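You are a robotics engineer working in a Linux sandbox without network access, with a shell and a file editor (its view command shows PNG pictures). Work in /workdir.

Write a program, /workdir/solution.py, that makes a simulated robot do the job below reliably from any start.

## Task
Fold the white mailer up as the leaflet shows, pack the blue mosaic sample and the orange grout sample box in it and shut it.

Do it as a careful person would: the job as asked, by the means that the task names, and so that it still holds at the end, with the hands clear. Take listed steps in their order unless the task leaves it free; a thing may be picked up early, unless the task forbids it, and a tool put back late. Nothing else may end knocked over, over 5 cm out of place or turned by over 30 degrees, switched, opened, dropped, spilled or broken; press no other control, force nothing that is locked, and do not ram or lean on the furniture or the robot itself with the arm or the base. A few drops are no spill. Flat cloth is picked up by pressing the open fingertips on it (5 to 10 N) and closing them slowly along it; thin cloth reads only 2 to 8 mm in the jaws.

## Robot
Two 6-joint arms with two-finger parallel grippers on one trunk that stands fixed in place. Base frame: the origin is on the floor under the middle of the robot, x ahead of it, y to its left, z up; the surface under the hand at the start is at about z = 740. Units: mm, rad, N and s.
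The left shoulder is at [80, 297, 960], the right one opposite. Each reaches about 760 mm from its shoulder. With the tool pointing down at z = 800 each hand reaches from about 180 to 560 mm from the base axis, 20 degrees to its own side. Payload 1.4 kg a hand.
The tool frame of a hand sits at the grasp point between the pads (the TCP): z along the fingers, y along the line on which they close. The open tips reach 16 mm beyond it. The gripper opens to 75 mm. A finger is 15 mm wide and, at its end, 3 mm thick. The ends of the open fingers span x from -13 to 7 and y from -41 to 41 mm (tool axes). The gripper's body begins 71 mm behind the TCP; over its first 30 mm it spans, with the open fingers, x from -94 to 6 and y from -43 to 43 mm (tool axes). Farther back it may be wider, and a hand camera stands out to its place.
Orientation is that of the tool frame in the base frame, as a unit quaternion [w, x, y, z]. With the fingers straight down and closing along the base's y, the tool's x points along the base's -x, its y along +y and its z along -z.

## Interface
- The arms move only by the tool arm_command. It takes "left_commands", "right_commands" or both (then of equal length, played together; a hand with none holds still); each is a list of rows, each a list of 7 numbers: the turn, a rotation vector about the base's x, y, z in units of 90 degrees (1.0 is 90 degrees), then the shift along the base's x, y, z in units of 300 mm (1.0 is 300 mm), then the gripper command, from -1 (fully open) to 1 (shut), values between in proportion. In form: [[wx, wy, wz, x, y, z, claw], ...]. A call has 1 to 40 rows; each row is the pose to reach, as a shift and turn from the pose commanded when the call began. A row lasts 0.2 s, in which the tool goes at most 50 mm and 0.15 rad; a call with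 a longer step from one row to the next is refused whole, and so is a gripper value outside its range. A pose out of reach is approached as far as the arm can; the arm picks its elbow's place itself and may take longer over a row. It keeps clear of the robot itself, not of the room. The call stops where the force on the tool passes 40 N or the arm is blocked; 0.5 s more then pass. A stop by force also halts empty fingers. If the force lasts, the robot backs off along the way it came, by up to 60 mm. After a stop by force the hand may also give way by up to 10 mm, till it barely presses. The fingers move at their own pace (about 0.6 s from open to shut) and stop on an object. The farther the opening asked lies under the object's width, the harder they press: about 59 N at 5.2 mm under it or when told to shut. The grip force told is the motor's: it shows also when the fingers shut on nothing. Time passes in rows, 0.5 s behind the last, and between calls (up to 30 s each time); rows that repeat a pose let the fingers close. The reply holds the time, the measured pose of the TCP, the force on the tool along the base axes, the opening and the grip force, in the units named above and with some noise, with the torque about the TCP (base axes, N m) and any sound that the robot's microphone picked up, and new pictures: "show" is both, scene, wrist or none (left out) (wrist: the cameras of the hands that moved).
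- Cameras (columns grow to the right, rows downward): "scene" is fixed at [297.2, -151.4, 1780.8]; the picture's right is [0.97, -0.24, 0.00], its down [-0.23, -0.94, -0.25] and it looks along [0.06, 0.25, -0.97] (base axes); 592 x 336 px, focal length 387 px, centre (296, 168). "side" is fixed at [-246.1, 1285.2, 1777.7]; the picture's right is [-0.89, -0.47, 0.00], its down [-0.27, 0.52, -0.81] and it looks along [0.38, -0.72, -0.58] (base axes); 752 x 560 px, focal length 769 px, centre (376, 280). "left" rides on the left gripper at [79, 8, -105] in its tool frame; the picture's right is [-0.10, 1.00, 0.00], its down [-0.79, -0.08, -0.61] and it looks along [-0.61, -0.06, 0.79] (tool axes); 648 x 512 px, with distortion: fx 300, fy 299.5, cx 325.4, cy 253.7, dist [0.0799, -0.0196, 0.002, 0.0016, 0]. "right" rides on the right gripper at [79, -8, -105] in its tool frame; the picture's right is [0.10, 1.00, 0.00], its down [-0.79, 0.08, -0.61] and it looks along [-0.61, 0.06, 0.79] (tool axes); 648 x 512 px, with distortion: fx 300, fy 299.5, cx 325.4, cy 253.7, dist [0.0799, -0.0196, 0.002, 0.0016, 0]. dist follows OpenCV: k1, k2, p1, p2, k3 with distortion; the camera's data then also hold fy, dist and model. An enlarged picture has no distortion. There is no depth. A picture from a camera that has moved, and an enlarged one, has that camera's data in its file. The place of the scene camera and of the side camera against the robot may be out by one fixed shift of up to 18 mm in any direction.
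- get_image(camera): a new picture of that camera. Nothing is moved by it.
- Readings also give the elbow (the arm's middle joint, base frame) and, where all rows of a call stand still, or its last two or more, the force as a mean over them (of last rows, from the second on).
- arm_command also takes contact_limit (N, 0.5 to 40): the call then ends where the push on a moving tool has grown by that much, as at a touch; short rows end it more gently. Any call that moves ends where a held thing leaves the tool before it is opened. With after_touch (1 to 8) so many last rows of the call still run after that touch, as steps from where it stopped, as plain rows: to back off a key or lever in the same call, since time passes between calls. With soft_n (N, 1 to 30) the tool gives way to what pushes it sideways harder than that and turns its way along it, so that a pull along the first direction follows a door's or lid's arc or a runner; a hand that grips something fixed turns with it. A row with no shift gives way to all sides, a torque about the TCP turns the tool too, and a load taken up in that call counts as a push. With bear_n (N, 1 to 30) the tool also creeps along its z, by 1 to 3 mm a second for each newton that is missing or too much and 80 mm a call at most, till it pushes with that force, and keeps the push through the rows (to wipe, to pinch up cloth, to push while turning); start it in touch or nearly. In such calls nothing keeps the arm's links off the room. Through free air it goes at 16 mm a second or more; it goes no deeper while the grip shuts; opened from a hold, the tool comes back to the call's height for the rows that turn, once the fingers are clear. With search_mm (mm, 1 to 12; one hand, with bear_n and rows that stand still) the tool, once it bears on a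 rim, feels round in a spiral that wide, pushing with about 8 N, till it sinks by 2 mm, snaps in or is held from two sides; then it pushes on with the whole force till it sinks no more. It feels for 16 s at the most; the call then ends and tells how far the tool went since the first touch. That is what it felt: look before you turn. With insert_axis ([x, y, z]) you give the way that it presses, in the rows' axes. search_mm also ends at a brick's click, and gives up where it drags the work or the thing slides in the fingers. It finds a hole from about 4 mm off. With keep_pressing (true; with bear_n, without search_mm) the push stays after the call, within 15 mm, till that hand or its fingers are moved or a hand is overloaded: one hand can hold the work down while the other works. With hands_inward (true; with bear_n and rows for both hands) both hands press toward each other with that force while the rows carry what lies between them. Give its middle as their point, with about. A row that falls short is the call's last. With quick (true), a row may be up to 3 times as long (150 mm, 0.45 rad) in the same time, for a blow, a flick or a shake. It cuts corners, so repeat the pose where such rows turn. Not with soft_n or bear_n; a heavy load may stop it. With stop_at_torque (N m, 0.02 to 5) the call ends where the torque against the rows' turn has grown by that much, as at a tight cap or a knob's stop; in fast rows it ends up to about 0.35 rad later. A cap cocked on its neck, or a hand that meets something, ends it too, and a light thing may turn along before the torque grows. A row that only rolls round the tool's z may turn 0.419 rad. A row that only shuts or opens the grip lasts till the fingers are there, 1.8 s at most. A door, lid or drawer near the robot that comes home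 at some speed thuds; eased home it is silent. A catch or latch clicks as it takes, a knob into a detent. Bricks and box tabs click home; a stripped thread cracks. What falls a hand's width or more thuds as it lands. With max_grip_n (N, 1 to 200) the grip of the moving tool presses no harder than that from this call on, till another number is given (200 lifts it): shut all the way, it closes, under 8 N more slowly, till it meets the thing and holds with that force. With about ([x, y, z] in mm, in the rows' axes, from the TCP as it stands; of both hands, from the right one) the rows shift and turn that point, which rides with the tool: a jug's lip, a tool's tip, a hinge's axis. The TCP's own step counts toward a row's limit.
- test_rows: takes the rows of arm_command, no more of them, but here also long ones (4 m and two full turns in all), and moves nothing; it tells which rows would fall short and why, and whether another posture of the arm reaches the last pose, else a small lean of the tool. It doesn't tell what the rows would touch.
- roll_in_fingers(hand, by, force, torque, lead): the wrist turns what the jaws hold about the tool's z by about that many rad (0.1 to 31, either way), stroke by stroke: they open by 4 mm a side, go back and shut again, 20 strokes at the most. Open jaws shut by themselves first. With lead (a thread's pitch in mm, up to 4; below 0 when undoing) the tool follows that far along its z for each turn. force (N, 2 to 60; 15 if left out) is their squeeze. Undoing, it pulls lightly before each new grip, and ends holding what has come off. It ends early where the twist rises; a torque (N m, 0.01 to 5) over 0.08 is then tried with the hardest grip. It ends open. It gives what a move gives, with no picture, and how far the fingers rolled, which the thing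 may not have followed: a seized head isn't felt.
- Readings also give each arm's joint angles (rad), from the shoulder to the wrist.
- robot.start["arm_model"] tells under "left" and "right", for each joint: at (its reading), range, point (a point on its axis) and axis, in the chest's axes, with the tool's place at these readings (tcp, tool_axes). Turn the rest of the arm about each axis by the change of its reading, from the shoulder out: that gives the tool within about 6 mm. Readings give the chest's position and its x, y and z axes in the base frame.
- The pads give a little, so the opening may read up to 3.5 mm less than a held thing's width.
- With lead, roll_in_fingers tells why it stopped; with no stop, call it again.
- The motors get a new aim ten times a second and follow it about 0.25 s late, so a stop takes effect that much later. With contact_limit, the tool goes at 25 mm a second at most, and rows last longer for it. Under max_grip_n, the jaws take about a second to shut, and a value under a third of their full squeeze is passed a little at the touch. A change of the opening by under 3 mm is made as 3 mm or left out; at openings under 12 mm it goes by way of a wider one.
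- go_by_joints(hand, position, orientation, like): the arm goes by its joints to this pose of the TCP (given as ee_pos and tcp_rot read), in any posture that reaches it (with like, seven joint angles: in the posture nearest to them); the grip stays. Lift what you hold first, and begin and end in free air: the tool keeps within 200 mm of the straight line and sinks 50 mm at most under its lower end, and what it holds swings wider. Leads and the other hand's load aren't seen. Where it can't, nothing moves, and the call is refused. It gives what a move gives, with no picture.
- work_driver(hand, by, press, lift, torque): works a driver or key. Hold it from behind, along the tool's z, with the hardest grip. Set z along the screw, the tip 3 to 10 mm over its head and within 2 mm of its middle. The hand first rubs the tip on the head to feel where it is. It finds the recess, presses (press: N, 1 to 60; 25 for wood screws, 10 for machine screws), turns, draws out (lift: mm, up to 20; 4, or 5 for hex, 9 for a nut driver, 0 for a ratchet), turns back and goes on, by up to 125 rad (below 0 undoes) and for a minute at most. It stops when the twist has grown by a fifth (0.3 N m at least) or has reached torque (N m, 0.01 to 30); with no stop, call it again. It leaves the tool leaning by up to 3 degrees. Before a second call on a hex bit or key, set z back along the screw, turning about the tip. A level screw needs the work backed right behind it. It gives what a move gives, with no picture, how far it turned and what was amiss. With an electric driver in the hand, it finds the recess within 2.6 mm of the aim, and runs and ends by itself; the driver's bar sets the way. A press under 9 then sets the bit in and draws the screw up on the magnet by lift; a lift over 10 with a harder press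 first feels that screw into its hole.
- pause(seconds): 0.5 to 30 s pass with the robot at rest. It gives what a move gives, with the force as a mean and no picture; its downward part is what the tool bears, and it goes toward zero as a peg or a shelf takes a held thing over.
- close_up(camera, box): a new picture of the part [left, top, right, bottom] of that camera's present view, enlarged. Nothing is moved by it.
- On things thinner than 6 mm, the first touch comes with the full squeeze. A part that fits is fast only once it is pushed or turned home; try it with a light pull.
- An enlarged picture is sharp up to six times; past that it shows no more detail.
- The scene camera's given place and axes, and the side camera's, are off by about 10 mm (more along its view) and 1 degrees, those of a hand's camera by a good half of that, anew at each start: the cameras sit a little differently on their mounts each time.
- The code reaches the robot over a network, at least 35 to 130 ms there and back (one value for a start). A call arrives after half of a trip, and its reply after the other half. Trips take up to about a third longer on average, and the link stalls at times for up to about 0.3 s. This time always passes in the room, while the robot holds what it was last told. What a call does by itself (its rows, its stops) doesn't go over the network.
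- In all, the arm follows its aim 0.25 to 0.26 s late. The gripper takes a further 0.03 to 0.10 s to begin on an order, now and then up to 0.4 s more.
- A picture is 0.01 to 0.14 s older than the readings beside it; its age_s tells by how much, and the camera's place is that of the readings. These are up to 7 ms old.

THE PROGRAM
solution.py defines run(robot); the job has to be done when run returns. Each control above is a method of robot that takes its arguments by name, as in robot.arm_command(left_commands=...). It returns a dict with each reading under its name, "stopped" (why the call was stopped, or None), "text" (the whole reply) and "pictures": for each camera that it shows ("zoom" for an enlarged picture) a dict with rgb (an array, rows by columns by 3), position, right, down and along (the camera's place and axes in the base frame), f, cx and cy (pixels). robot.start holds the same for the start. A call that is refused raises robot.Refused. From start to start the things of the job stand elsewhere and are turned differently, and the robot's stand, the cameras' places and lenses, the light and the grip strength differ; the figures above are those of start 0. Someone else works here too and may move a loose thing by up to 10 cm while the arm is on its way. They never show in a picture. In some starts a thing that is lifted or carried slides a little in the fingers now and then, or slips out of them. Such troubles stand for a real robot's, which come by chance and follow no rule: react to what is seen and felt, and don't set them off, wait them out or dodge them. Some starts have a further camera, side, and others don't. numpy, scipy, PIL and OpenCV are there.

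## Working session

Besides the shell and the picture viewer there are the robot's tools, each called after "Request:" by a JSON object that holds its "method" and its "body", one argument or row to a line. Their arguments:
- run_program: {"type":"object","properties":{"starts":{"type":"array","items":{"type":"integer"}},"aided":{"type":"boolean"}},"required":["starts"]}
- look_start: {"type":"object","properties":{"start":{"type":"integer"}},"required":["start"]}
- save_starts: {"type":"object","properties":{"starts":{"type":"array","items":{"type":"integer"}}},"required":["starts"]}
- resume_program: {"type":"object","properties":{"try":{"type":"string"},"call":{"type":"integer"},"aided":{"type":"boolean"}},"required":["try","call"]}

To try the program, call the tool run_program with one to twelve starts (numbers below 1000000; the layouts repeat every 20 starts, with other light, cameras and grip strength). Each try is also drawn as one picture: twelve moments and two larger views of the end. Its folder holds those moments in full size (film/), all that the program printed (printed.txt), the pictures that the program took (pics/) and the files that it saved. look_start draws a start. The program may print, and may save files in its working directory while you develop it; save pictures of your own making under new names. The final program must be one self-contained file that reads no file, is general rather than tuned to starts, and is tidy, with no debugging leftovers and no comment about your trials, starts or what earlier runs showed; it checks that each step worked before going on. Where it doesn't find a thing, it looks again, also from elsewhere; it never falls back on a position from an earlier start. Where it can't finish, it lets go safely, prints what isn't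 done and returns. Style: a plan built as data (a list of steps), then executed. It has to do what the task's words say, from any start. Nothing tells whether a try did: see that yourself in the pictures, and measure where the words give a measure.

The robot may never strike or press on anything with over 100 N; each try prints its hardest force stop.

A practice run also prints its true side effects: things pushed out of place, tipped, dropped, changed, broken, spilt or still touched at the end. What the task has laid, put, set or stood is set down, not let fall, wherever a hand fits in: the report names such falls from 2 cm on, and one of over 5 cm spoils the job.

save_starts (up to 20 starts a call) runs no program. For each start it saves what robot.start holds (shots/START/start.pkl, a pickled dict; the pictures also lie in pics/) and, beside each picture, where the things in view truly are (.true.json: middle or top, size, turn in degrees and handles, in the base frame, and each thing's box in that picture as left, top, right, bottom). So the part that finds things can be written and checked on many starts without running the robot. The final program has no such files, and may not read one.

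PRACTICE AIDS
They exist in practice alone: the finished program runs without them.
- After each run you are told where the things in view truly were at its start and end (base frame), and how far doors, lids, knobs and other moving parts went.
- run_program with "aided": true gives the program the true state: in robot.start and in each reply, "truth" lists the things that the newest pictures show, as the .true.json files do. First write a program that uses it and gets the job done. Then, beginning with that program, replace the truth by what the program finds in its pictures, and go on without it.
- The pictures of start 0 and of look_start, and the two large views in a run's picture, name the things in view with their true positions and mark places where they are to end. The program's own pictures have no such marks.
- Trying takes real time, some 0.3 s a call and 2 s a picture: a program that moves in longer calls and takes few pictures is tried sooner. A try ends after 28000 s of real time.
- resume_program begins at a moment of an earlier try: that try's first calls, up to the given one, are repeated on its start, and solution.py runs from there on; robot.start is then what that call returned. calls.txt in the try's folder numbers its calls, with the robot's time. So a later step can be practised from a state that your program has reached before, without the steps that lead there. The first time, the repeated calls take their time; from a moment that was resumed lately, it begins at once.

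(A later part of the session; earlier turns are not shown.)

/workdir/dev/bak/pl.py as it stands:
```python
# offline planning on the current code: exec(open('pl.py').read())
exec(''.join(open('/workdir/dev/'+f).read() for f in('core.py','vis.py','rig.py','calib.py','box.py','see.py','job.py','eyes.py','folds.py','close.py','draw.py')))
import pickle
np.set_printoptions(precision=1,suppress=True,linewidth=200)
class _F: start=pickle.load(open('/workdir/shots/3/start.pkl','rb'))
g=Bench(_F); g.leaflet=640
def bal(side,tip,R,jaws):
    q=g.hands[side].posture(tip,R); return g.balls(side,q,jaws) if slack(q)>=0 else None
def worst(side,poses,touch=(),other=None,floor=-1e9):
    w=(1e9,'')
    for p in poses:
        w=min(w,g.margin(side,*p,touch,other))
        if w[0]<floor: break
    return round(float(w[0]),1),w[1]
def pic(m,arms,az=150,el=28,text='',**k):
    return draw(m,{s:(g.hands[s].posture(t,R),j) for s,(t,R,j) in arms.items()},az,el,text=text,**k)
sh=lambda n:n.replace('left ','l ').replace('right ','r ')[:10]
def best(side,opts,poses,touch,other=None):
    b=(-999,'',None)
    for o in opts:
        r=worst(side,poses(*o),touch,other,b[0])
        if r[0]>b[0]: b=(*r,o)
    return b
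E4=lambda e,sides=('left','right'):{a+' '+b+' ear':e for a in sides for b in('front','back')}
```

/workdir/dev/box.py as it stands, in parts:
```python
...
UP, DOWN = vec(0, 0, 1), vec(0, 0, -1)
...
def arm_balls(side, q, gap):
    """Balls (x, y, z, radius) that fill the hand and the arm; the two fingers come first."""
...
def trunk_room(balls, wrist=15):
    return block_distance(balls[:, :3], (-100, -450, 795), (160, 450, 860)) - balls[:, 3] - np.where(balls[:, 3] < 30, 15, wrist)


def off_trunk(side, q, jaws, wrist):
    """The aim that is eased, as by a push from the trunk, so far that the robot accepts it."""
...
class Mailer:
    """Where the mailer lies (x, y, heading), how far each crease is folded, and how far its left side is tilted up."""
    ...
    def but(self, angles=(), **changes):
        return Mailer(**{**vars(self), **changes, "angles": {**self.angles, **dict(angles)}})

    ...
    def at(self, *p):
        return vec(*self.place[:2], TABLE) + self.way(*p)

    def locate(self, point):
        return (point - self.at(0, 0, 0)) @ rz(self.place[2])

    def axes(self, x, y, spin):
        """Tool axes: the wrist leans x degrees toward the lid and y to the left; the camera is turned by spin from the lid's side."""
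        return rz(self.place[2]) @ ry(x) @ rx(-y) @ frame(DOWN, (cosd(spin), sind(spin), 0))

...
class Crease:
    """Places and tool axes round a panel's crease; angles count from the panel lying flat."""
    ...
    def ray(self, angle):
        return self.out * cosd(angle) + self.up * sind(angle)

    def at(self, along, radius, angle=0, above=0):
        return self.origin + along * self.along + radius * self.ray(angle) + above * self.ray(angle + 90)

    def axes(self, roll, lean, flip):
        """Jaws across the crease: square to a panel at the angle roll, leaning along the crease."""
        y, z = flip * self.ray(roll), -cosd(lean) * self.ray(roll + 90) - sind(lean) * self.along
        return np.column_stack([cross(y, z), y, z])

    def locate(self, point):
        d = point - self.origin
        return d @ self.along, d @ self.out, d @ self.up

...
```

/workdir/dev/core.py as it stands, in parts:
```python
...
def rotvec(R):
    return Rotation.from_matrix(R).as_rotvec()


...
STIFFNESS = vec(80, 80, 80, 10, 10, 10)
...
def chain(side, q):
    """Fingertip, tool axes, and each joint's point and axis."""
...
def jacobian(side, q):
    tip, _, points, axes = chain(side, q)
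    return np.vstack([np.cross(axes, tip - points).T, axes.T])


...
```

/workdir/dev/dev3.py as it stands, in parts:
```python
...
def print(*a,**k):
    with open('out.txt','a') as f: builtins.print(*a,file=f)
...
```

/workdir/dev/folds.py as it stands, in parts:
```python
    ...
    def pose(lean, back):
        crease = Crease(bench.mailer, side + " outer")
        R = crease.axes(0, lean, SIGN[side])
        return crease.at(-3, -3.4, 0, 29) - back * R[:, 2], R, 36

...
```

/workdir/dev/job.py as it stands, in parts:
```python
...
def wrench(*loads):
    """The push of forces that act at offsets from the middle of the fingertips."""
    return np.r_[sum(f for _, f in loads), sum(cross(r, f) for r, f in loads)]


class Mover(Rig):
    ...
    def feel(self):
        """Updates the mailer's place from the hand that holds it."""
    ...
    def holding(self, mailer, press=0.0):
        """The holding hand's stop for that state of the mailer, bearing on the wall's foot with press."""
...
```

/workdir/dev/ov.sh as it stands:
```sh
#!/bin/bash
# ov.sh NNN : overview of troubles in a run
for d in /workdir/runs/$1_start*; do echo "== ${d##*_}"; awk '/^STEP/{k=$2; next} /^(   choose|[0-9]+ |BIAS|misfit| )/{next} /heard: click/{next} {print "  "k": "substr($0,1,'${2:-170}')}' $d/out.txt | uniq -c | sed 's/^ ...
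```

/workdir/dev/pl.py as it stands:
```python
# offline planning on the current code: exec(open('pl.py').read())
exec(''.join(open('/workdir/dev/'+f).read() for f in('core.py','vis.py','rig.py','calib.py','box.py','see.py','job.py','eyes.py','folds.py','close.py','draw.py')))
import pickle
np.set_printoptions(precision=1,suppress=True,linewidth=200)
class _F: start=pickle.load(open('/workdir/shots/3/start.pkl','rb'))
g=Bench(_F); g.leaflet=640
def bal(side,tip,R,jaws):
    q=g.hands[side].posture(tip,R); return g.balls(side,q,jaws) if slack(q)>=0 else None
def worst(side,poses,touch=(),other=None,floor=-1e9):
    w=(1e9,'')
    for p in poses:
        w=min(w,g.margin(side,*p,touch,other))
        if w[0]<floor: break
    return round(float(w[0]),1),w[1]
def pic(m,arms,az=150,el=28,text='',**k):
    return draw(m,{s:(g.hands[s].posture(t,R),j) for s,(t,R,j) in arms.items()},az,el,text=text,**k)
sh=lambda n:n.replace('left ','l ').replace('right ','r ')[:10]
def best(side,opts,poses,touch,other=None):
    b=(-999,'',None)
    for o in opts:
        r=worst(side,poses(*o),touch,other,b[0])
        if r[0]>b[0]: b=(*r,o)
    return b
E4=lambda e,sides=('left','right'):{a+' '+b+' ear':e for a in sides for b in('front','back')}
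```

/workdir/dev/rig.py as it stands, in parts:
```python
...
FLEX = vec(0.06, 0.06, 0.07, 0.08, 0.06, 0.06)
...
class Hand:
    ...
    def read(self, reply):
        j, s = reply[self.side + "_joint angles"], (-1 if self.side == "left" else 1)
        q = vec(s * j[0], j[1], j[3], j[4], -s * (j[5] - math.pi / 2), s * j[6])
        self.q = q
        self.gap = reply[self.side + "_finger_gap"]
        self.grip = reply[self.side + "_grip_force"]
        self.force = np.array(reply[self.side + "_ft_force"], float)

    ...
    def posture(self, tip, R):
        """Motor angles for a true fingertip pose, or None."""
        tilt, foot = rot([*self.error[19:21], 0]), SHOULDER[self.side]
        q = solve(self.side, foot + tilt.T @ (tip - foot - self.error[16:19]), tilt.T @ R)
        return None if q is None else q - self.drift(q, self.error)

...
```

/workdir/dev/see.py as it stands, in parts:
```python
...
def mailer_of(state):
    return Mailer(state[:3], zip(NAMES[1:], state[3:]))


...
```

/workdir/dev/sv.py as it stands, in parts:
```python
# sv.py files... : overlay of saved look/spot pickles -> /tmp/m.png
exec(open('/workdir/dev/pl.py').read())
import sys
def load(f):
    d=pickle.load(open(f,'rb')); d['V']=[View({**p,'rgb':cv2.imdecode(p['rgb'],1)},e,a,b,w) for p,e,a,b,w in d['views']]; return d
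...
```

Request:
{"method": "run_program", "body": {
  "starts": [26,30,37,22],
  "aided": true
}}

```text
start 26: the program ran to its end; ended at 966 s after 660 calls; force stops 0; side effects: none; picture: runs/077_start26/film.png
truly, at the start (base frame, mm): white mailer middle [389.0, 150.0, 741.0], turned -96.0 degrees; blue mosaic sample middle [403.0, -182.0, 760.0], turned -83.0 degrees; white mailer inside top [393.0, 149.0, 743.0], turned -96.0 degrees; orange grout sample box middle [493.0, -174.0, 761.0], turned -88.0 degrees; white mailer front wall middle [294.0, 160.0, 741.0], turned to 0.0 degrees (shut 90.0, open 0.0); white mailer left front ear middle [309.0, 288.0, 741.0], turned to -0.0 degrees (shut 90.0, open 0.0); white mailer right front ear middle [281.0, 32.0, 741.0], turned to -0.0 degrees (shut 90.0, open 0.0); white mailer left outer wall middle [404.0, 284.0, 741.0], turned to 0.0 degrees (shut 90.0, open 0.0); white mailer right outer wall middle [374.0, 16.0, 741.0], turned to 0.0 degrees (shut 90.0, open 0.0); white mailer back wall middle [484.0, 139.0, 741.0], turned to -0.0 degrees (shut 90.0, open 0.0); white mailer left wall top middle [408.0, 319.0, 741.0], turned to 0.0 degrees (shut 90.0, open 0.0); white mailer right wall top middle [371.0, -19.0, 741.0], turned to 0.0 degrees (shut 90.0, open 0.0); blue work shorts middle [514.0, -368.0, 772.0], its own corners (two of the hem, then the upper outer ends) [[554.0, -320.0, 741.0], [444.0, -340.0, 741.0], [427.0, -317.0, 766.0], [557.0, -277.0, 745.0]], the middle of its top edge [429.0, -360.0, 785.0], 20% lying open; white mailer left inner wall middle [411.0, 353.0, 741.0], turned to 0.0 degrees (shut 90.0, open 0.0); white mailer right inner wall middle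 [367.0, -53.0, 741.0], turned to 0.0 degrees (shut 90.0, open 0.0); white mailer left back ear middle [497.0, 267.0, 741.0], turned to 0.0 degrees (shut 90.0, open 0.0)
truly, at the end (base frame, mm): white mailer middle [365.0, 90.0, 741.0], turned -85.0 degrees; blue mosaic sample middle [370.0, 124.0, 751.0], turned -174.0 degrees; white mailer inside top [369.0, 90.0, 743.0], turned -85.0 degrees; orange grout sample box middle [374.0, 56.0, 752.0], turned -175.0 degrees; blue work shorts middle [514.0, -368.0, 772.0], its own corners (two of the hem, then the upper outer ends) [[554.0, -320.0, 741.0], [444.0, -340.0, 741.0], [427.0, -317.0, 766.0], [557.0, -277.0, 745.0]], the middle of its top edge [429.0, -360.0, 785.0], 20% lying open
truly, parts that move: white mailer front wall turns from 90 (shut) to 0 (open) degrees: 0 at the start, 0 to 89.9 on the way, 89.4 at the end; white mailer left front ear turns from 90 (shut) to 0 (open) degrees: -0 at the start, -0 to 156.8 on the way, 89.6 at the end; white mailer right front ear turns from 90 (shut) to 0 (open) degrees: -0 at the start, -0 to 155.1 on the way, 89.6 at the end; white mailer left outer wall turns from 90 (shut) to 0 (open) degrees: 0 at the start, -2.4 to 90.5 on the way, 89.6 at the end; white mailer right outer wall turns from 90 (shut) to 0 (open) degrees: 0 at the start, 0 to 90.4 on the way, 89.6 at the end; white mailer back wall turns from 90 (shut) to 0 (open) degrees: -0 at the start, -0 to 148.4 on the way, 91 at the end; white mailer left wall top turns from 90 (shut) to 0 (open) degrees: 0 at the start, 0 to 98.4 on the way, 88.6 at the end; white mailer right wall top turns from 90 (shut) to 0 (open) degrees: 0 at the start, 0 to 99.7 on the way, 89.7 at the end

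start 30: the program ran to its end; ended at 935 s after 655 calls; force stops 0; side effects: none; picture: runs/077_start30/film.png
truly, at the start (base frame, mm): white mailer middle [465.0, 157.0, 741.0], turned -61.0 degrees; blue mosaic sample middle [429.0, -174.0, 760.0], turned -90.0 degrees; white mailer inside top [469.0, 159.0, 743.0], turned -61.0 degrees; orange grout sample box middle [519.0, -177.0, 761.0], turned -95.0 degrees; white mailer left front ear middle [321.0, 224.0, 741.0], turned to -0.0 degrees (shut 90.0, open 0.0); white mailer front wall middle [382.0, 111.0, 741.0], turned to 0.0 degrees (shut 90.0, open 0.0); white mailer left outer wall middle [400.0, 275.0, 741.0], turned to 0.0 degrees (shut 90.0, open 0.0); white mailer left wall top middle [384.0, 306.0, 741.0], turned to 0.0 degrees (shut 90.0, open 0.0); white mailer left inner wall middle [367.0, 336.0, 741.0], turned to 0.0 degrees (shut 90.0, open 0.0); white mailer right front ear middle [444.0, -1.0, 741.0], turned to -0.0 degrees (shut 90.0, open 0.0); white mailer left back ear middle [486.0, 315.0, 741.0], turned to 0.0 degrees (shut 90.0, open 0.0); blue work shorts middle [564.0, -368.0, 772.0], its own corners (two of the hem, then the upper outer ends) [[604.0, -320.0, 741.0], [494.0, -340.0, 741.0], [477.0, -317.0, 766.0], [607.0, -277.0, 745.0]], the middle of its top edge [479.0, -360.0, 785.0], 20% lying open; white mailer back wall middle [549.0, 203.0, 741.0], turned to -0.0 degrees (shut 90.0, open 0.0); white mailer right outer wall middle [530.0, 38.0, 741.0], turned to 0.0 degrees (shut 90.0, open 0.0); white mailer right wall top middle [547.0, 8.0, 741.0], turned to 0.0 degrees (shut 90.0, open 0.0); sample board middle [474.0, -176.0, 746.0],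 turned -92.0 degrees
truly, at the end (base frame, mm): white mailer middle [360.0, 101.0, 741.0], turned -85.0 degrees; blue mosaic sample middle [360.0, 136.0, 751.0], turned -175.0 degrees; white mailer inside top [364.0, 102.0, 743.0], turned -85.0 degrees; orange grout sample box middle [366.0, 66.0, 752.0], turned -175.0 degrees
truly, parts that move: white mailer left front ear turns from 90 (shut) to 0 (open) degrees: -0 at the start, -0 to 155 on the way, 89.6 at the end; white mailer front wall turns from 90 (shut) to 0 (open) degrees: 0 at the start, 0 to 89.5 on the way, 89.3 at the end; white mailer left outer wall turns from 90 (shut) to 0 (open) degrees: 0 at the start, -2.3 to 90.4 on the way, 89.6 at the end; white mailer left wall top turns from 90 (shut) to 0 (open) degrees: 0 at the start, 0 to 99 on the way, 87.8 at the end; white mailer left inner wall turns from 90 (shut) to 0 (open) degrees: 0 at the start, 0 to 111 on the way, 91.5 at the end; white mailer right front ear turns from 90 (shut) to 0 (open) degrees: -0 at the start, -0 to 156.2 on the way, 89.6 at the end; white mailer left back ear turns from 90 (shut) to 0 (open) degrees: 0 at the start, -34.4 to 155.1 on the way, 89.6 at the end; white mailer back wall turns from 90 (shut) to 0 (open) degrees: -0 at the start, -0 to 149.9 on the way, 91.1 at the end

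start 37: the program ran to its end; ended at 590 s after 430 calls; force stops 1, the hardest at 40 N; side effects: none; picture: runs/077_start37/film.png
truly, at the start (base frame, mm): white mailer middle [296.0, 219.0, 741.0], turned -84.0 degrees; blue mosaic sample middle [244.0, -138.0, 760.0], turned 162.0 degrees; white mailer inside top [300.0, 220.0, 743.0], turned -84.0 degrees; orange grout sample box middle [213.0, -222.0, 761.0], turned 157.0 degrees; white mailer right inner wall middle [316.0, 16.0, 741.0], turned to 0.0 degrees (shut 90.0, open 0.0); white mailer back wall middle [391.0, 229.0, 741.0], turned to -0.0 degrees (shut 90.0, open 0.0); white mailer left outer wall middle [283.0, 354.0, 741.0], turned to 0.0 degrees (shut 90.0, open 0.0); white mailer front wall middle [201.0, 210.0, 741.0], turned to 0.0 degrees (shut 90.0, open 0.0); white mailer right wall top middle [313.0, 50.0, 741.0], turned to 0.0 degrees (shut 90.0, open 0.0); sample board middle [228.0, -180.0, 746.0], turned 160.0 degrees; white mailer left back ear middle [377.0, 357.0, 741.0], turned to 0.0 degrees (shut 90.0, open 0.0); white mailer left wall top middle [280.0, 388.0, 741.0], turned to 0.0 degrees (shut 90.0, open 0.0); white mailer left front ear middle [190.0, 338.0, 741.0], turned to -0.0 degrees (shut 90.0, open 0.0); white mailer right outer wall middle [310.0, 85.0, 741.0], turned to 0.0 degrees (shut 90.0, open 0.0); white mailer right front ear middle [215.0, 82.0, 741.0], turned to -0.0 degrees (shut 90.0, open 0.0); white mailer left inner wall middle [276.0, 423.0, 741.0], turned to 0.0 degrees (shut 90.0, open 0.0)
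truly, at the end (base frame, mm): white mailer middle [428.0, 196.0, 741.0], turned -74.0 degrees; blue mosaic sample middle [244.0, -138.0, 760.0], turned 162.0 degrees; white mailer inside top [432.0, 197.0, 743.0], turned -74.0 degrees; orange grout sample box middle [213.0, -222.0, 761.0], turned 157.0 degrees; blue work shorts middle [364.0, -418.0, 772.0], its own corners (two of the hem, then the upper outer ends) [[404.0, -370.0, 741.0], [294.0, -390.0, 741.0], [277.0, -367.0, 766.0], [407.0, -327.0, 745.0]], the middle of its top edge [279.0, -410.0, 785.0], 20% lying open; white mailer left lid wing middle [493.0, 334.0, 863.0], turned to 0.1 degrees (shut 90.0, open 0.0); white mailer left inner wall middle [373.0, 393.0, 742.0], turned to 0.5 degrees (shut 90.0, open 0.0); white mailer left front ear middle [343.0, 272.0, 783.0], turned to 97.7 degrees (shut 90.0, open 0.0); white mailer left wall top middle [382.0, 360.0, 742.0], turned to 0.4 degrees (shut 90.0, open 0.0); white mailer left back ear middle [443.0, 314.0, 778.0], turned to 71.1 degrees (shut 90.0, open 0.0); white mailer left outer wall middle [392.0, 326.0, 742.0], turned to 0.1 degrees (shut 90.0, open 0.0); white mailer tuck flap middle [548.0, 230.0, 949.0], turned to -0.0 degrees (shut 90.0, open 0.0)
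truly, parts that move: white mailer right inner wall turns from 90 (shut) to 0 (open) degrees: 0 at the start, 0 to 0 on the way, -0 at the end; white mailer back wall turns from 90 (shut) to 0 (open) degrees: -0 at the start, -0 to 142.7 on the way, 70.3 at the end; white mailer left outer wall turns from 90 (shut) to 0 (open) degrees: 0 at the start, -2.8 to 1.4 on the way, 0.1 at the end; white mailer front wall turns from 90 (shut) to 0 (open) degrees: 0 at the start, -0.6 to 89.9 on the way, 50.8 at the end; white mailer right wall top turns from 90 (shut) to 0 (open) degrees: 0 at the start, 0 to 0.3 on the way, 0.2 at the end; white mailer left back ear turns from 90 (shut) to 0 (open) degrees: 0 at the start, -14.8 to 150.7 on the way, 71.1 at the end; white mailer left wall top turns from 90 (shut) to 0 (open) degrees: 0 at the start, 0 to 1.8 on the way, 0.4 at the end; white mailer left front ear turns from 90 (shut) to 0 (open) degrees: -0 at the start, -0.1 to 166.1 on the way, 97.7 at the end

start 22: the program ran to its end; ended at 930 s after 487 calls; force stops 1, the hardest at 40 N; side effects: none; picture: runs/077_start22/film.png
truly, at the start (base frame, mm): white mailer middle [301.0, 284.0, 741.0], turned -82.0 degrees; blue mosaic sample middle [230.0, -182.0, 760.0], turned -85.0 degrees; white mailer inside top [305.0, 285.0, 743.0], turned -82.0 degrees; orange grout sample box middle [319.0, -177.0, 761.0], turned -90.0 degrees; white mailer right inner wall middle [331.0, 82.0, 741.0], turned to 0.0 degrees (shut 90.0, open 0.0); white mailer right wall top middle [326.0, 116.0, 741.0], turned to 0.0 degrees (shut 90.0, open 0.0); white mailer back wall middle [396.0, 298.0, 741.0], turned to -0.0 degrees (shut 90.0,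 open 0.0); white mailer right front ear middle [226.0, 143.0, 741.0], turned to -0.0 degrees (shut 90.0, open 0.0); white mailer right outer wall middle [321.0, 151.0, 741.0], turned to 0.0 degrees (shut 90.0, open 0.0); sample board middle [274.0, -180.0, 746.0], turned -87.0 degrees; white mailer left outer wall middle [281.0, 418.0, 741.0], turned to 0.0 degrees (shut 90.0, open 0.0); white mailer left back ear middle [375.0, 425.0, 741.0], turned to 0.0 degrees (shut 90.0, open 0.0); white mailer front wall middle [207.0, 270.0, 741.0], turned to 0.0 degrees (shut 90.0, open 0.0); white mailer right back ear middle [413.0, 171.0, 741.0], turned to 0.0 degrees (shut 90.0, open 0.0); white mailer lid middle [488.0, 312.0, 741.0], turned to 0.0 degrees (shut 90.0, open 0.0); white mailer left wall top middle [276.0, 452.0, 741.0], turned to 0.0 degrees (shut 90.0, open 0.0)
truly, at the end (base frame, mm): white mailer middle [435.0, 287.0, 741.0], turned -69.0 degrees; blue mosaic sample middle [230.0, -182.0, 760.0], turned -85.0 degrees; white mailer inside top [438.0, 289.0, 743.0], turned -69.0 degrees; orange grout sample box middle [319.0, -177.0, 761.0], turned -90.0 degrees; white mailer left lid wing middle [450.0, 417.0, 868.0], turned to -0.6 degrees (shut 90.0, open 0.0); white mailer tuck flap middle [485.0, 307.0, 957.0], turned to 1.0 degrees (shut 90.0, open 0.0); white mailer left wall top middle [398.0, 381.0, 805.0], turned to 88.4 degrees (shut 90.0, open 0.0); blue work shorts middle [364.0, -368.0, 772.0], its own corners (two of the hem, then the upper outer ends) [[404.0, -320.0, 741.0], [294.0, -340.0, 741.0], [277.0, -317.0, 766.0], [407.0, -277.0, 745.0]], the middle of its top edge [279.0, -360.0, 785.0], 20% lying open; white mailer left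 front ear middle [364.0, 367.0, 773.0], turned to 89.5 degrees (shut 90.0, open 0.0); white mailer left outer wall middle [397.0, 384.0, 773.0], turned to 89.5 degrees (shut 90.0, open 0.0); white mailer left inner wall middle [400.0, 377.0, 774.0], turned to 90.9 degrees (shut 90.0, open 0.0); white mailer left back ear middle [432.0, 394.0, 772.0], turned to 89.6 degrees (shut 90.0, open 0.0); white mailer lid middle [491.0, 309.0, 867.0], turned to 5.7 degrees (shut 90.0, open 0.0)
truly, parts that move: white mailer right inner wall turns from 90 (shut) to 0 (open) degrees: 0 at the start, 0 to 1.3 on the way, 0.8 at the end; white mailer right wall top turns from 90 (shut) to 0 (open) degrees: 0 at the start, 0 to 5.3 on the way, 1.2 at the end; white mailer back wall turns from 90 (shut) to 0 (open) degrees: -0 at the start, -0 to 149.2 on the way, 88.6 at the end; white mailer right front ear turns from 90 (shut) to 0 (open) degrees: -0 at the start, -1.3 to 159 on the way, 92.6 at the end; white mailer right outer wall turns from 90 (shut) to 0 (open) degrees: 0 at the start, -0.3 to 2.3 on the way, 0.7 at the end; white mailer left outer wall turns from 90 (shut) to 0 (open) degrees: 0 at the start, -1.7 to 90.5 on the way, 89.5 at the end; white mailer left back ear turns from 90 (shut) to 0 (open) degrees: 0 at the start, -31.9 to 152.9 on the way, 89.6 at the end; white mailer front wall turns from 90 (shut) to 0 (open) degrees: 0 at the start, 0 to 89.4 on the way, 86.5 at the end
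```

```bash
cd /workdir/dev; ./ov.sh 077 170 16; cat > lg.sh <<'E'
#!/bin/bash
# lg.sh RUN_startN from to [lines]
awk '/^STEP '$2' /{p=1} /^STEP '$3' /{p=0} p' /workdir/runs/$1/out.txt | sed 's/ rot \[[^]]*\]//; s/ rd \[[^]]*\]//; s/(array(\[//; s/\]), / /; s/  */ /g; s/\[ /[/g' | grep -v "^[0-9]* T [-0-9. ,]* 0) $" | cut -c1-190 | head -${4:-70}
E
chmod +x lg.sh
```

```text
== start22
1   11: TEXT 275 ['stopped in row 3 (left hand): the held thing left the tool; the commanded pose is now the measured one']
1   14: TEXT 328 ['the left forearm leant on something, up to 6 N']
1   15: TEXT 346 ['right hand out of reach, approached as far as the arm can: row 1 (row 1: the arm is stretched; short by 20.0 mm and 0.035 rad)']
1   15: fold the right front ear in: the right front ear does not stay in
1   15: TEXT 362 ['stopped in row 3 (right hand): the force on the tool passed its limit at 40 N (the readings are from after the stop); the commanded pose is now the me']
1   15: fold the right front ear in: stopped in row 3 (right hand): the force on the tool passed its limit at 40 N (the readings are from after the stop); the commanded pose is n
3   16: turn the right side to the right hand: the mailer did not slide along
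1   17: fold and lock the right side: the right hand has no room to work (reach)
1   17: fold and lock the right side: the right hand finds no place to look from
2   17: fold and lock the right side: the right hand has no room to work (reach)
1   17: FAILED 17
1   17: END 17 t=930 cpu 263
== start26
1   22: pack the orange grout sample box: the orange grout sample box is not between the fingers
1   22: TEXT 461 ['stopped in row 14 (right hand): the held thing left the tool; the commanded pose is now the measured one']
1   22: pack the orange grout sample box: stopped in row 14 (right hand): the held thing left the tool; the commanded pose is now the measured one
1   36: END 37 t=966 cpu 37
== start30
1   21: pack the blue mosaic sample: the blue mosaic sample does not lie in its place
1   36: END 37 t=935 cpu 43
== start37
1   4: TEXT 134 ['stopped in row 3 (right hand): the arm was blocked; the commanded pose is now the measured one']
1   4: crease the back wall: the back wall does not stay up
1   4: TEXT 164 ['stopped in row 3 (right hand): the arm was blocked; the commanded pose is now the measured one']
1   4: crease the back wall: the back wall does not stay up
1   4: TEXT 195 ['stopped in row 3 (right hand): the arm was blocked; the commanded pose is now the measured one']
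2   5: lift a front ear: the ear did not come up
1   7: TEXT 307 ['stopped in row 4 (right hand): the force on the tool passed its limit at 40 N (the readings are from after the stop); the commanded pose is now the me']
1   7: hold the front wall upright: stopped in row 4 (right hand): the force on the tool passed its limit at 40 N (the readings are from after the stop); the commanded pose is n
4   10: stand the back wall upright: the back wall does not stand upright
1   10: FAILED 10
1   10: END 10 t=590 cpu 33
```

```bash
cd /workdir/dev; ls -la --time-style=full-iso ../runs/077_start*/out.txt ../runs/077_start*/state_00.pkl | awk '{print $7,$9}'; ./lg.sh 077_start37 2 12 90
```

```text
00:31:10.450502343 ../runs/077_start22/out.txt
23:52:31.448968805 ../runs/077_start22/state_00.pkl
00:27:46.559970059 ../runs/077_start26/out.txt
23:52:31.463657825 ../runs/077_start26/state_00.pkl
00:26:02.106801648 ../runs/077_start30/out.txt
23:52:32.010568316 ../runs/077_start30/state_00.pkl
00:12:52.727619871 ../runs/077_start37/out.txt
23:52:31.812142885 ../runs/077_start37/state_00.pkl
STEP 2 lift a back ear call 66
 choose left 38 ('table', (0, 1))
71 t=96 look 3 343/394 [289.3 216.5 4.8] err [0.6 -0.1 -0. ] dbt 0.9 
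83 squeeze l tip [91.1 129.6 3.3] err [-0. 0.3 -0.8] F [0.2 -2.9 -19.9] gap 62.1 grip 16.1
84 rolled l tip [91.3 123.7 23.4] err [0.2 -0.6 1.3] F [0.8 -4.7 -17.7] gap 60.2 grip 4.5
90 t=123 look 3 356/400 [289. 218.9 4.9] err [0.2 1.3 0. ] dbt 0.9 LBE=17(17)~1
STEP 3 raise the back wall call 90
 choose left 21 ('table', (-10, -1))
94 t=127 look 3 394/446 [288.1 219.2 4.9] err [-0.6 1.6 0.1] dbt 0.9 
103 edge grip l tip [97.4 127.9 5.1] err [0.9 0.9 -0.6] F [0.1 -0.2 -1.8] gap 54.9 grip 47.6
108 raised l tip [287.1 118.9 34. ] err [0.2 0.2 2.1] F [0.4 -0.5 0.6] gap 54.7 grip 46.1
110 t=150 look 2 285/369 [456.8 255.7 -13.7] err [-0.8 0.5 0.5] dbt 1.5 F=-4(1) B=58(57)~1
STEP 4 crease the back wall call 110
 choose right 15 ('reach', (-106, 103, -69))
116 wing grip r tip [116.6 -107.3 87.6] err [-1.5 -1.3 -1.5] F [0.2 -0. -0.3] gap 2.0 grip 59.6
 choose left 18 ('lid', (-35, 15, 225))
122 t=169 look 2 286/356 [450.7 254.9 -12.8] err [0.1 0.6 0.4] dbt 1.4 F=-2(1) B=54(53)~1
TEXT 134 ['stopped in row 3 (right hand): the arm was blocked; the commanded pose is now the measured one']
135 T held -10.1, 1.6, 1.6 2) B=140.3 LBE=-13.6 L=7.4 RBE=-11.7
136 back r tip [67.1 -100.1 97.8] err [-0.2 7.2 -4.4] F [1.7 2.3 -7.4] gap 2.0 grip 59.9
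137 T -11. , 6.6, 4.6 2) B=86.4 L=-2.0 RBE=-1.7 RO=1.9 RW=1.0
142 t=197 look 3 411/481 [435.6 262.4 -9. ] err [-3.1 0.8 0.2] dbt 1.2 B=76(77)~0 L=-0(-1)~1 LBE=-3(?) RBE=-3(1)
crease the back wall: the back wall does not stay up
145 t=204 look 2 349/380 [437.2 262.3 -9. ] err [-1.5 0.7 0.2] dbt 1.5 
 choose right 13 ('reach', (-106, 103, -69))
151 wing grip r tip [86.5 -104.9 90.5] err [-1.9 1.1 -11.1] F [1.8 3.5 -0.3] gap 2.0 grip 60.2
 choose left 17 ('flap', (-35, 15, 225))
155 t=221 look 2 333/372 [437.4 261.4 -9. ] err [-1.3 0.9 0.2] dbt 1.4 B=76(77)~0 RW=3(-2)
TEXT 164 ['stopped in row 3 (right hand): the arm was blocked; the commanded pose is now the measured one']
165 T held -1.6, 8.2, 1.8 0) B=138.6 LBE=-10.3 L=5.3 RBE=-8.7 RW=1.7
166 back r tip [65.4 -95.2 93.9] err [-1.1 9.7 0.8] F [1.2 0.4 -6.5] gap 2.0 grip 60.0
167 T -6.6, 6.3, 3.8 1) B=88.6 L=-3.5 RBE=-1.8
172 t=246 look 3 408/472 [425.7 269.2 -6.2] err [-3.1 0.4 0. ] dbt 1.1 B=78(78)~0 L=-0(-1)~1 LBE=-3(?) RBE=-5(-2)
crease the back wall: the back wall does not stay up
175 t=252 look 2 348/373 [427.8 269. -6.2] err [-1. 0.2 0. ] dbt 1.5 
 choose right 14 ('reach', (-106, 103, -69))
181 wing grip r tip [80.4 -102.2 93.2] err [-5.1 3.8 -9. ] F [1.5 1.2 1.1] gap 2.0 grip 60.2
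 choose left 15 ('flap', (-35, 15, 225))
185 t=269 look 2 335/371 [433.8 270.9 -6.7] err [-1.1 0.3 0.5] dbt 1.4 B=81(81)~0 RW=3(-1)
TEXT 195 ['stopped in row 3 (right hand): the arm was blocked; the commanded pose is now the measured one']
196 T held -9.7, 9. , 1.5 0) B=141.2 LBE=-14.6 L=6.2 RBE=-14.1 RW=2.6
197 back r tip [59.1 -96.6 80.2] err [-7.5 5.6 -14.4] F [2. 1.6 -6.3] gap 2.0 grip 59.9
198 T -18.7, 10.1, 4.5 2) B=84.9 L=-2.3 RBE=-6.0 RO=2.1
203 t=294 look 3 450/566 [412.8 280.9 -2.1] err [-2.3 -0.1 0. ] dbt 1.2 B=81(81)~0 L=-1(-1)~1 LBE=-4(?) RBE=-5(-4)
STEP 5 lift a front ear call 203
 choose left 36 ('lid', (0, 1))
209 t=304 look 4 399/454 [414.1 280.7 -2.2] err [-1. -0.3 -0. ] dbt 0.9 
220 squeeze l tip [-81.1 135.1 2.5] err [-0.8 1. -0.9] F [0.3 -3.4 -30.1] gap 60.9 grip 4.9
221 rolled l tip [-81.6 129.7 19.1] err [-0.5 -0.3 -1.7] F [2.1 -3. -21. ] gap 58.5 grip 0.1
228 t=330 look 4 383/420 [413.2 284. -2.5] err [-0.9 1. 0.6] dbt 0.9 LFE=4(1)~1
lift a front ear: the ear did not come up
232 t=334 look 3 326/341 [413.3 282.8 -2.4] err [-0.9 -0.3 0.7] dbt 1.5 
 choose left 37 ('table', (0, 1))
238 t=338 look 4 410/457 [413.9 282.5 -2.5] err [-0.2 -0.6 0.7] dbt 0.9 
249 squeeze l tip [-85.7 134.6 2.7] err [-2.2 0.7 -1.1] F [0.4 -3.4 -29.5] gap 60.5 grip 4.1
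250 rolled l tip [-86.7 128.7 18.2] err [-0.6 -0.7 -2.7] F [2. -3.1 -20.5] gap 58.5 grip 0.2
257 t=364 look 4 387/425 [411.6 284.5 -1.8] err [-1.5 1.4 0.3] dbt 0.9 LFE=3(0)~1
lift a front ear: the ear did not come up
261 t=368 look 3 336/352 [411.6 283.3 -1.8] err [-1.5 0.2 0.4] dbt 1.4 
 choose left 37 ('table', (0, 1))
267 t=372 look 4 403/454 [412.3 283.2 -1.8] err [-0.8 0.1 0.4] dbt 0.9 
277 squeeze l tip [-94.5 128.8 1.5] err [-1.7 0.6 -4. ] F [0.4 -3.4 -27.6] gap 60.4 grip 2.3
278 rolled l tip [-94.5 123.7 18.9] err [0.1 0. -0.8] F [2.2 -3.4 -20. ] gap 59.0 grip 0.1
285 t=398 look 4 385/426 [411.2 282.9 -0.9] err [-0.9 1.8 0.3] dbt 0.9 LFE=16(16)~1
STEP 6 raise the front wall call 285
 choose left 20 ('left inner', (10, 1))
291 t=403 look 4 401/445 [411.7 282.8 -0.9] err [-0.4 1.7 0.3] dbt 0.9 
298 edge grip l tip [-94.7 127.4 4.8] err [1.8 0.4 -1.3] F [0.9 -0.6 -8.1] gap 54.6 grip 47.1
302 raised l tip [-118.1 64.9 25.9] err [-1.3 4. 0.4] F [-2.2 0.8 -4.1] gap 54.6 grip 48.0
305 t=422 look 3 254/303 [402.1 235.7 10.6] err [-0.1 -0.6 0.8] dbt 1.5 F=44(46)~0 LFE=17(8)
STEP 7 hold the front wall upright call 305
 choose right 16 ('trunk', (-68, -50, 1))
TEXT 307 ['stopped in row 4 (right hand): the force on the tool passed its limit at 40 N (the readings are from after the stop); the commanded pose is now the me']
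hold the front wall upright: stopped in row 4 (right hand): the force on the tool passed its limit at 40 N (the readings are from after the stop); the commanded pose is now the measured one
312 t=441 look 2 252/305 [401.2 235.7 10.2] err [-1. -0.5 0.3] dbt 1.5 LFE=16(7)
 choose right 15 ('trunk', (-68, -50, 1))
318 face grip r tip [-90. -67.5 27.6] err [-0.4 0.5 0.8] F [2.4 2.9 -1.6] gap 2.4 grip 60.2
321 taken 45 shift -0.1 r tip [-91.2 -67.2 27.2] err [-1.1 0.3 -0.4] F [2.8 3.3 -6.1] gap 2.4 grip 60.4
327 pinned r tip [-77.9 -66.8 37.6] err [0. 0. 0.] F [-1. -1.4 -11.8] gap 2.4 grip 59.8
330 t=470 look 3 185/224 [403.2 222.9 -0.4] err [-1.6 0.7 0.8] dbt 1.1 LFE=8(7)
STEP 8 fold the left back ear in call 330
 choose left 15 ('table', (0, 0, 0))
342 T ear 0.6, -2.7, -0.8 0) B=71.8 LBE=150.7
349 t=494 look 3 323/417 [403.4 220. -1. ] err [-0.5 -0.2 0.2] dbt 0.9 B=72(?)~1 LBE=89(88)~0
STEP 9 fold the left front ear in call 349
 choose left 13 ('left back ear', (0, -7, -12))
361 T ear 0.5, 0.2, -0.2 0) LFE=166.0
368 t=516 look 3 312/379 [403.3 220. -0.7] err [-0.5 -0.3 0.4] dbt 1.0 LFE=98(98)~1
STEP 10 stand the back wall upright call 368
 choose left 24 ('left wing', (-27, 0, 270))
```

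```bash
cd /workdir/dev; ./lg.sh 077_start22 11 17 90
```

```text
STEP 11 fold and lock the left side call 247
 choose left 19 ('reach', (-8, -29, 1))
254 T under 4.2, -11.2, -1.1 4) B=85.8 LO=3.6 RO=2.3 RT=2.2
272 clamp 200 l tip [-4.3 101.7 23.4] err [3.7 0.2 2.4] F [-0.4 0.9 -1.1] gap 9.3 grip 52.1
273 T 1.4, 1.8, -0.3 0) LI=111.6 LO=90.4 LT=68.4 RO=0.6
TEXT 275 ['stopped in row 3 (left hand): the held thing left the tool; the commanded pose is now the measured one']
278 over l tip [22.3 97.9 29.5] err [0.3 -0.4 -0. ] F [1.1 0.1 -1.4] gap 15.6 grip 0.1
279 palm l tip [19.2 97.8 19.6] err [-2.8 -0.1 -0.9] F [3.7 -0.1 -6.9] gap 15.6 grip 0.5
280 T 6.4, 1.8, -0.3 0) LI=106.2 LT=70.0
281 press 1 l tip [18.6 98.2 19.4] err [-0.6 0.5 0.8] F [2.8 0.3 -3.8] gap 15.6 grip 0.5
283 clamp 6 l tip [19.1 100.9 19.5] err [-0.1 3.1 0.9] F [4. -0.1 -5.8] gap 11.1 grip 6.0
284 T 6.4, 0.8, -0.3 0) LI=108.5
285 clamp 20 l tip [19.6 100.4 19.2] err [0.4 2.6 0.6] F [3.9 -0.9 -6.2] gap 8.7 grip 34.2
286 T 7.4, 0.9, -0.3 0) LT=72.1
287 press 10 l tip [22. 101.1 19.7] err [2.3 0.7 1.6] F [5. 0. -10.6] gap 8.7 grip 34.1
289 press 15 l tip [23.2 101.1 20.7] err [1.3 0. 2. ] F [7.3 0.2 -16.3] gap 8.7 grip 33.6
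291 press 20 l tip [23.6 100.1 20.8] err [0.4 -1. 1.1] F [4.4 0.1 -14. ] gap 8.7 grip 33.9
TEXT 293 ['heard: click, click']
293 press 19 l tip [21.6 97.5 17.1] err [-2. -2.7 -2.7] F [2.9 0.4 -9.8] gap 15.6 grip 0.1
294 T 9.4, 0.9, -0.3 0) B=87.8 LI=93.8 LT=85.6
295 press 23 l tip [24.3 98.2 19.5] err [2.8 0.8 3. ] F [6.6 -0.2 -17.5] gap 15.7 grip 0.3
296 T 9.4, 0.9, -0.3 0) LI=89.9 LT=90.5
297 press 1 l tip [25.4 97.4 19.3] err [1.1 -0.8 0.8] F [-1.5 -0.1 1.2] gap 15.7 grip 0.0
STEP 12 hold the left side call 298
305 holds l tip [0.5 99.6 29.2] err [0. 0. 0.] F [0.5 -0.7 -3.2] gap 8.7 grip 52.5
306 T holds 16. , 0.3, 0.4 0) F=89.3 LI=92.6 LT=87.9
STEP 13 turn the right ears to the right hand call 306
311 pinned l tip [-8. 148.1 28.1] err [0. 0. 0.] F [-0.9 -0.3 -8.6] gap 8.7 grip 51.9
314 t=435 look 3 364/462 [407.4 254.7 -2. ] err [-1. -0.6 -0.3] dbt 1.4 
STEP 14 fold the right back ear in call 314
 choose right 16 ('right front ear', (0, 0, 0))
326 T ear 6.8, 30.7, 7.3 0) B=91.2 L=12.4 RW=63.9
TEXT 328 ['the left forearm leant on something, up to 6 N']
335 t=467 look 4 153/295 [403.9 267.8 -0.7] err [1.6 -2.5 0. ] dbt 1.0 B=94(91) RBE=97(?)~1 RW=32(36)
STEP 15 fold the right front ear in call 335
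 choose right -2 ('right wing', (-7, 7, 0))
TEXT 346 ['right hand out of reach, approached as far as the arm can: row 1 (row 1: the arm is stretched; short by 20.0 mm and 0.035 rad)']
348 T ear 0.4, -1.5, 1. 0) B=87.8 F=84.6
357 t=502 look 4 308/483 [403.6 265.2 -0.5] err [0.2 -1.1 -0.8] dbt 0.7 RFE=-2(-1)~0 RBE=-13(?) RW=53(53)
fold the right front ear in: the right front ear does not stay in
360 t=511 look 2 274/364 [404.3 265.2 -0.4] err [1. -1.1 -0.7] dbt 1.5 
 choose right 1 ('front', (-7, 7, 12))
TEXT 362 ['stopped in row 3 (right hand): the force on the tool passed its limit at 40 N (the readings are from after the stop); the commanded pose is now the me']
fold the right front ear in: stopped in row 3 (right hand): the force on the tool passed its limit at 40 N (the readings are from after the stop); the commanded pose is now the measured one
367 t=526 look 2 273/365 [404.7 265. -0.4] err [0.3 -1.3 -0.7] dbt 1.5 
 choose right 1 ('front', (-7, 7, 12))
379 T ear -0.3, 2.3, 0.7 0) RFE=156.2
386 t=553 look 3 239/346 [404.1 265.8 -0.9] err [0.7 -1.5 -0.2] dbt 1.0 RFE=95(93)~1
STEP 16 turn the right side to the right hand call 386
392 pinned l tip [-22.9 72.6 40.6] err [0. 0. 0.] F [1.2 -1.4 -15.9] gap 8.7 grip 51.9
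394 t=567 look 2 210/348 [427.6 247.1 17. ] err [2.2 -1.3 -1.3] dbt 1.4 RW=46(53)
turn the right side to the right hand: the mailer did not slide along
396 t=567 look 2 219/353 [428. 247.4 16.8] err [2.5 -1. -1.4] dbt 1.5 RFE=89(93) RW=45(53)
401 pinned l tip [-14.3 113. 53.7] err [0. 0. 0.] F [-0.3 -1.9 -13.3] gap 8.7 grip 51.4
403 t=576 look 2 168/361 [427. 260.5 16.6] err [3.6 -0.8 -1.7] dbt 1.4 RFE=87(93) RW=41(53)
turn the right side to the right hand: the mailer did not slide along
407 t=585 look 3 253/526 [425.6 260.7 16.8] err [2.2 0.3 -1.4] dbt 1.0 RFE=87(93) RW=40(53)
413 pinned l tip [-14. 87.7 66.2] err [0. 0. 0.] F [-1.4 -1.9 -10.9] gap 8.6 grip 51.9
419 t=613 look 4 284/685 [432.6 253.5 16.4] err [4.2 1.1 -1.9] dbt 0.8 RFE=85(93) RW=40(53)
turn the right side to the right hand: the mailer did not slide along
426 t=626 look 5 298/717 [432.8 252.8 16.5] err [4.4 0.4 -1.8] dbt 0.7 RFE=85(93) RW=40(53)
432 pinned l tip [-23.5 93.6 75.3] err [0. 0. 0.] F [-1.6 -1.6 -10.8] gap 8.7 grip 51.7
438 t=655 look 4 207/650 [426.5 250. 15.8] err [5. 1.6 -2.5] dbt 0.8 RFE=85(93) RW=40(53)
```

```bash
cd /workdir/dev; cat > /tmp/t4.py <<'E'
exec(open('/workdir/dev/pl.py').read())
def st(f):
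    d=pickle.load(open(f,'rb'))
    for s,v in d['hands'].items(): g.hands[s].__dict__.update({k:x for k,x in v.items() if k!='pic'})
    g.mailer=mailer_of(d['mailer']); g.held=d['held']; return d
def rep(tag,side,tip,R,jaws,push):
    h=g.hands[side]; q=h.posture(tip,R); lead=jacobian(side,q).T@push/1000*(1+FLEX)/STIFFNESS
    a=off_trunk(side,q+lead,jaws,min(27,15+200*np.abs(lead).max())); b=arm_balls(side,q+lead,jaws); r=trunk_room(b); 
    p0,R0=chain(side,q)[:2]; p1,R1=chain(side,a)[:2]
    print(tag,'lead',np.round(lead,2).tolist(),'nudge',np.round(a-q-lead,2).tolist(),'off %.0f mm %.2f rad'%(np.linalg.norm(p1-p0),np.linalg.norm(rotvec(R1@R0.T))),'room free %.0f lead %.0f (r=%.0f)'%(trunk_room(arm_balls(side,q,jaws)).min(),r.min(),b[r.argmin(),3]))
st('/workdir/runs/077_start37/state_04.pkl')
for place in[(450.7,254.9,-12.8),(437,262,-9)]:
  crease=Crease(Mailer(place),'back'); along,radius,lean=-107,103,-69
  for angle in(127,138,144,149):
    torque=1.75*angle+75+38*max(0,angle-136); hinge,across=crease.at(-90,63,angle),torque/63
    tip=crease.at(along,63,angle)+(radius-63)*crease.ray(angle); down=np.interp(angle,(70,95,110,130,150),(1,6,2*across,.9*across,.45*across))
    rep('bend %d %d'%(place[0],angle),'right',tip,crease.axes(angle-90,lean,-1),0,wrench((hinge-tip,across*crease.ray(angle+90)-down*crease.ray(angle))))
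c=Crease(Mailer((398,233,17)),'right outer')
for F in(27,31): rep('old press %d'%F,'right',c.at(16,-3,0,10),c.axes(0,-47,-1),16,wrench((-55*c.along,F*DOWN)))
for F in(23,29): rep('new press %d'%F,'right',c.at(22,-3,0,17),c.axes(0,-47,-1),16,wrench((48*UP-62*c.along,F*(DOWN+.25*c.along))))
st('/workdir/runs/077_start22/state_16.pkl'); m=g.feel(); print(m.place, m.locate(g.hands['left'].pose()[0]))
for pl in[m.place,(400,235,17)]:
  for F in(3,12): t,R,_,p=g.holding(m.but(place=pl),F); rep('hold %d'%F,'left',t,R,0,p)
st('/workdir/runs/077_start26/state_16.pkl'); m=g.feel(); print(m.place, m.locate(g.hands['left'].pose()[0]))
for pl in[m.place,(400,235,17),(376,98,14)]:
  for F in(3,12): t,R,_,p=g.holding(m.but(place=pl),F); rep('hold %d'%F,'left',t,R,0,p)
E
python3 /tmp/t4.py; grep -rl "would meet" ../runs/*/out.txt | head -20
```

```text
bend 450 127 lead [0.01, 0.05, 0.04, 0.21, 0.01, 0.04] nudge [0.0, 0.0, 0.0, 0.0, -0.0, 0.0] off 104 mm 0.31 rad room free 93 lead 76 (r=32)
bend 450 138 lead [0.01, 0.06, 0.04, 0.23, 0.02, 0.05] nudge [0.0, -0.0, 0.0, 0.0, -0.0, 0.0] off 115 mm 0.35 rad room free 56 lead 39 (r=32)
bend 450 144 lead [0.01, 0.09, 0.06, 0.35, 0.03, 0.08] nudge [0.0, 0.0, -0.0, -0.0, 0.0, 0.0] off 171 mm 0.52 rad room free 38 lead 19 (r=32)
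bend 450 149 lead [0.01, 0.11, 0.07, 0.45, 0.04, 0.11] nudge [-0.03, -0.01, -0.01, 0.0, 0.0, -0.0] off 201 mm 0.62 rad room free 26 lead 4 (r=32)
bend 437 127 lead [0.01, 0.05, 0.04, 0.21, 0.01, 0.04] nudge [-0.0, -0.0, 0.0, 0.0, -0.0, -0.0] off 104 mm 0.31 rad room free 96 lead 78 (r=32)
bend 437 138 lead [0.01, 0.06, 0.04, 0.24, 0.02, 0.05] nudge [-0.0, -0.0, 0.0, -0.0, 0.0, -0.0] off 116 mm 0.35 rad room free 58 lead 41 (r=32)
bend 437 144 lead [0.01, 0.09, 0.06, 0.36, 0.03, 0.08] nudge [0.0, 0.0, 0.0, 0.0, 0.0, -0.0] off 173 mm 0.53 rad room free 39 lead 21 (r=32)
bend 437 149 lead [0.01, 0.11, 0.07, 0.45, 0.03, 0.11] nudge [-0.03, -0.01, -0.01, 0.0, -0.0, 0.0] off 205 mm 0.64 rad room free 27 lead 6 (r=32)
old press 27 lead [0.0, 0.19, 0.12, 0.31, 0.06, -0.02] nudge [0.0, -0.0, -0.0, 0.0, 0.0, 0.0] off 231 mm 0.63 rad room free 97 lead 66 (r=22)
old press 31 lead [0.0, 0.22, 0.13, 0.36, 0.07, -0.02] nudge [0.0, 0.0, -0.0, -0.0, 0.0, -0.0] off 263 mm 0.73 rad room free 97 lead 65 (r=22)
new press 23 lead [-0.03, 0.16, 0.08, 0.18, 0.01, -0.02] nudge [-0.0, 0.0, -0.0, 0.0, 0.0, 0.0] off 170 mm 0.43 rad room free 103 lead 86 (r=22)
new press 29 lead [-0.03, 0.2, 0.1, 0.23, 0.01, -0.02] nudge [-0.0, -0.0, -0.0, 0.0, -0.0, 0.0] off 212 mm 0.54 rad room free 103 lead 86 (r=22)
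[404.1 265.8  -0.9] [-13.9 101.3  28.1]
hold 3 lead [0.0, 0.01, 0.01, 0.02, 0.0, -0.0] nudge [0.0, 0.0, -0.0, 0.0, -0.0, 0.0] off 15 mm 0.05 rad room free 46 lead 38 (r=22)
hold 12 lead [0.0, 0.05, 0.04, 0.1, 0.01, -0.0] nudge [0.0, -0.0, -0.0, 0.0, 0.0, 0.0] off 57 mm 0.18 rad room free 46 lead 13 (r=22)
hold 3 lead [0.0, 0.01, 0.01, 0.02, -0.01, -0.0] nudge [0.0, 0.0, 0.0, -0.0, 0.0, 0.0] off 13 mm 0.04 rad room free 17 lead 9 (r=22)
hold 12 lead [0.0, 0.04, 0.03, 0.09, -0.02, -0.0] nudge [0.0, -0.01, -0.02, -0.06, 0.0, -0.01] off 28 mm 0.09 rad room free 17 lead -15 (r=22)
[397.2 255.7  -1.8] [ -5.2 100.5  26.5]
hold 3 lead [0.0, 0.01, 0.01, 0.02, 0.0, 0.0] nudge [0.0, 0.0, 0.0, 0.0, 0.0, -0.0] off 14 mm 0.04 rad room free 55 lead 47 (r=22)
hold 12 lead [0.0, 0.05, 0.04, 0.09, 0.02, 0.0] nudge [0.0, -0.0, 0.0, 0.0, 0.0, -0.0] off 56 mm 0.18 rad room free 55 lead 22 (r=22)
hold 3 lead [0.0, 0.01, 0.01, 0.02, -0.0, 0.0] nudge [0.0, 0.0, -0.0, 0.0, 0.0, -0.0] off 13 mm 0.04 rad room free 31 lead 23 (r=22)
hold 12 lead [0.0, 0.04, 0.03, 0.09, -0.01, 0.0] nudge [0.0, -0.0, -0.0, -0.01, 0.0, -0.0] off 50 mm 0.16 rad room free 31 lead -1 (r=22)
hold 3 lead [0.0, 0.01, 0.01, 0.02, -0.01, -0.0] nudge [0.0, 0.0, 0.0, 0.0, 0.0, 0.0] off 12 mm 0.04 rad room free 12 lead 5 (r=22)
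hold 12 lead [0.0, 0.04, 0.03, 0.07, -0.03, -0.0] nudge [0.01, -0.01, -0.02, -0.06, 0.02, -0.01] off 23 mm 0.07 rad room free 12 lead -15 (r=22)
../runs/018_start3/out.txt
../runs/023_start3/out.txt
../runs/024_start3/out.txt
../runs/025_start3/out.txt
../runs/065_start10/out.txt
../runs/065_start4/out.txt
../runs/076_start39/out.txt
```

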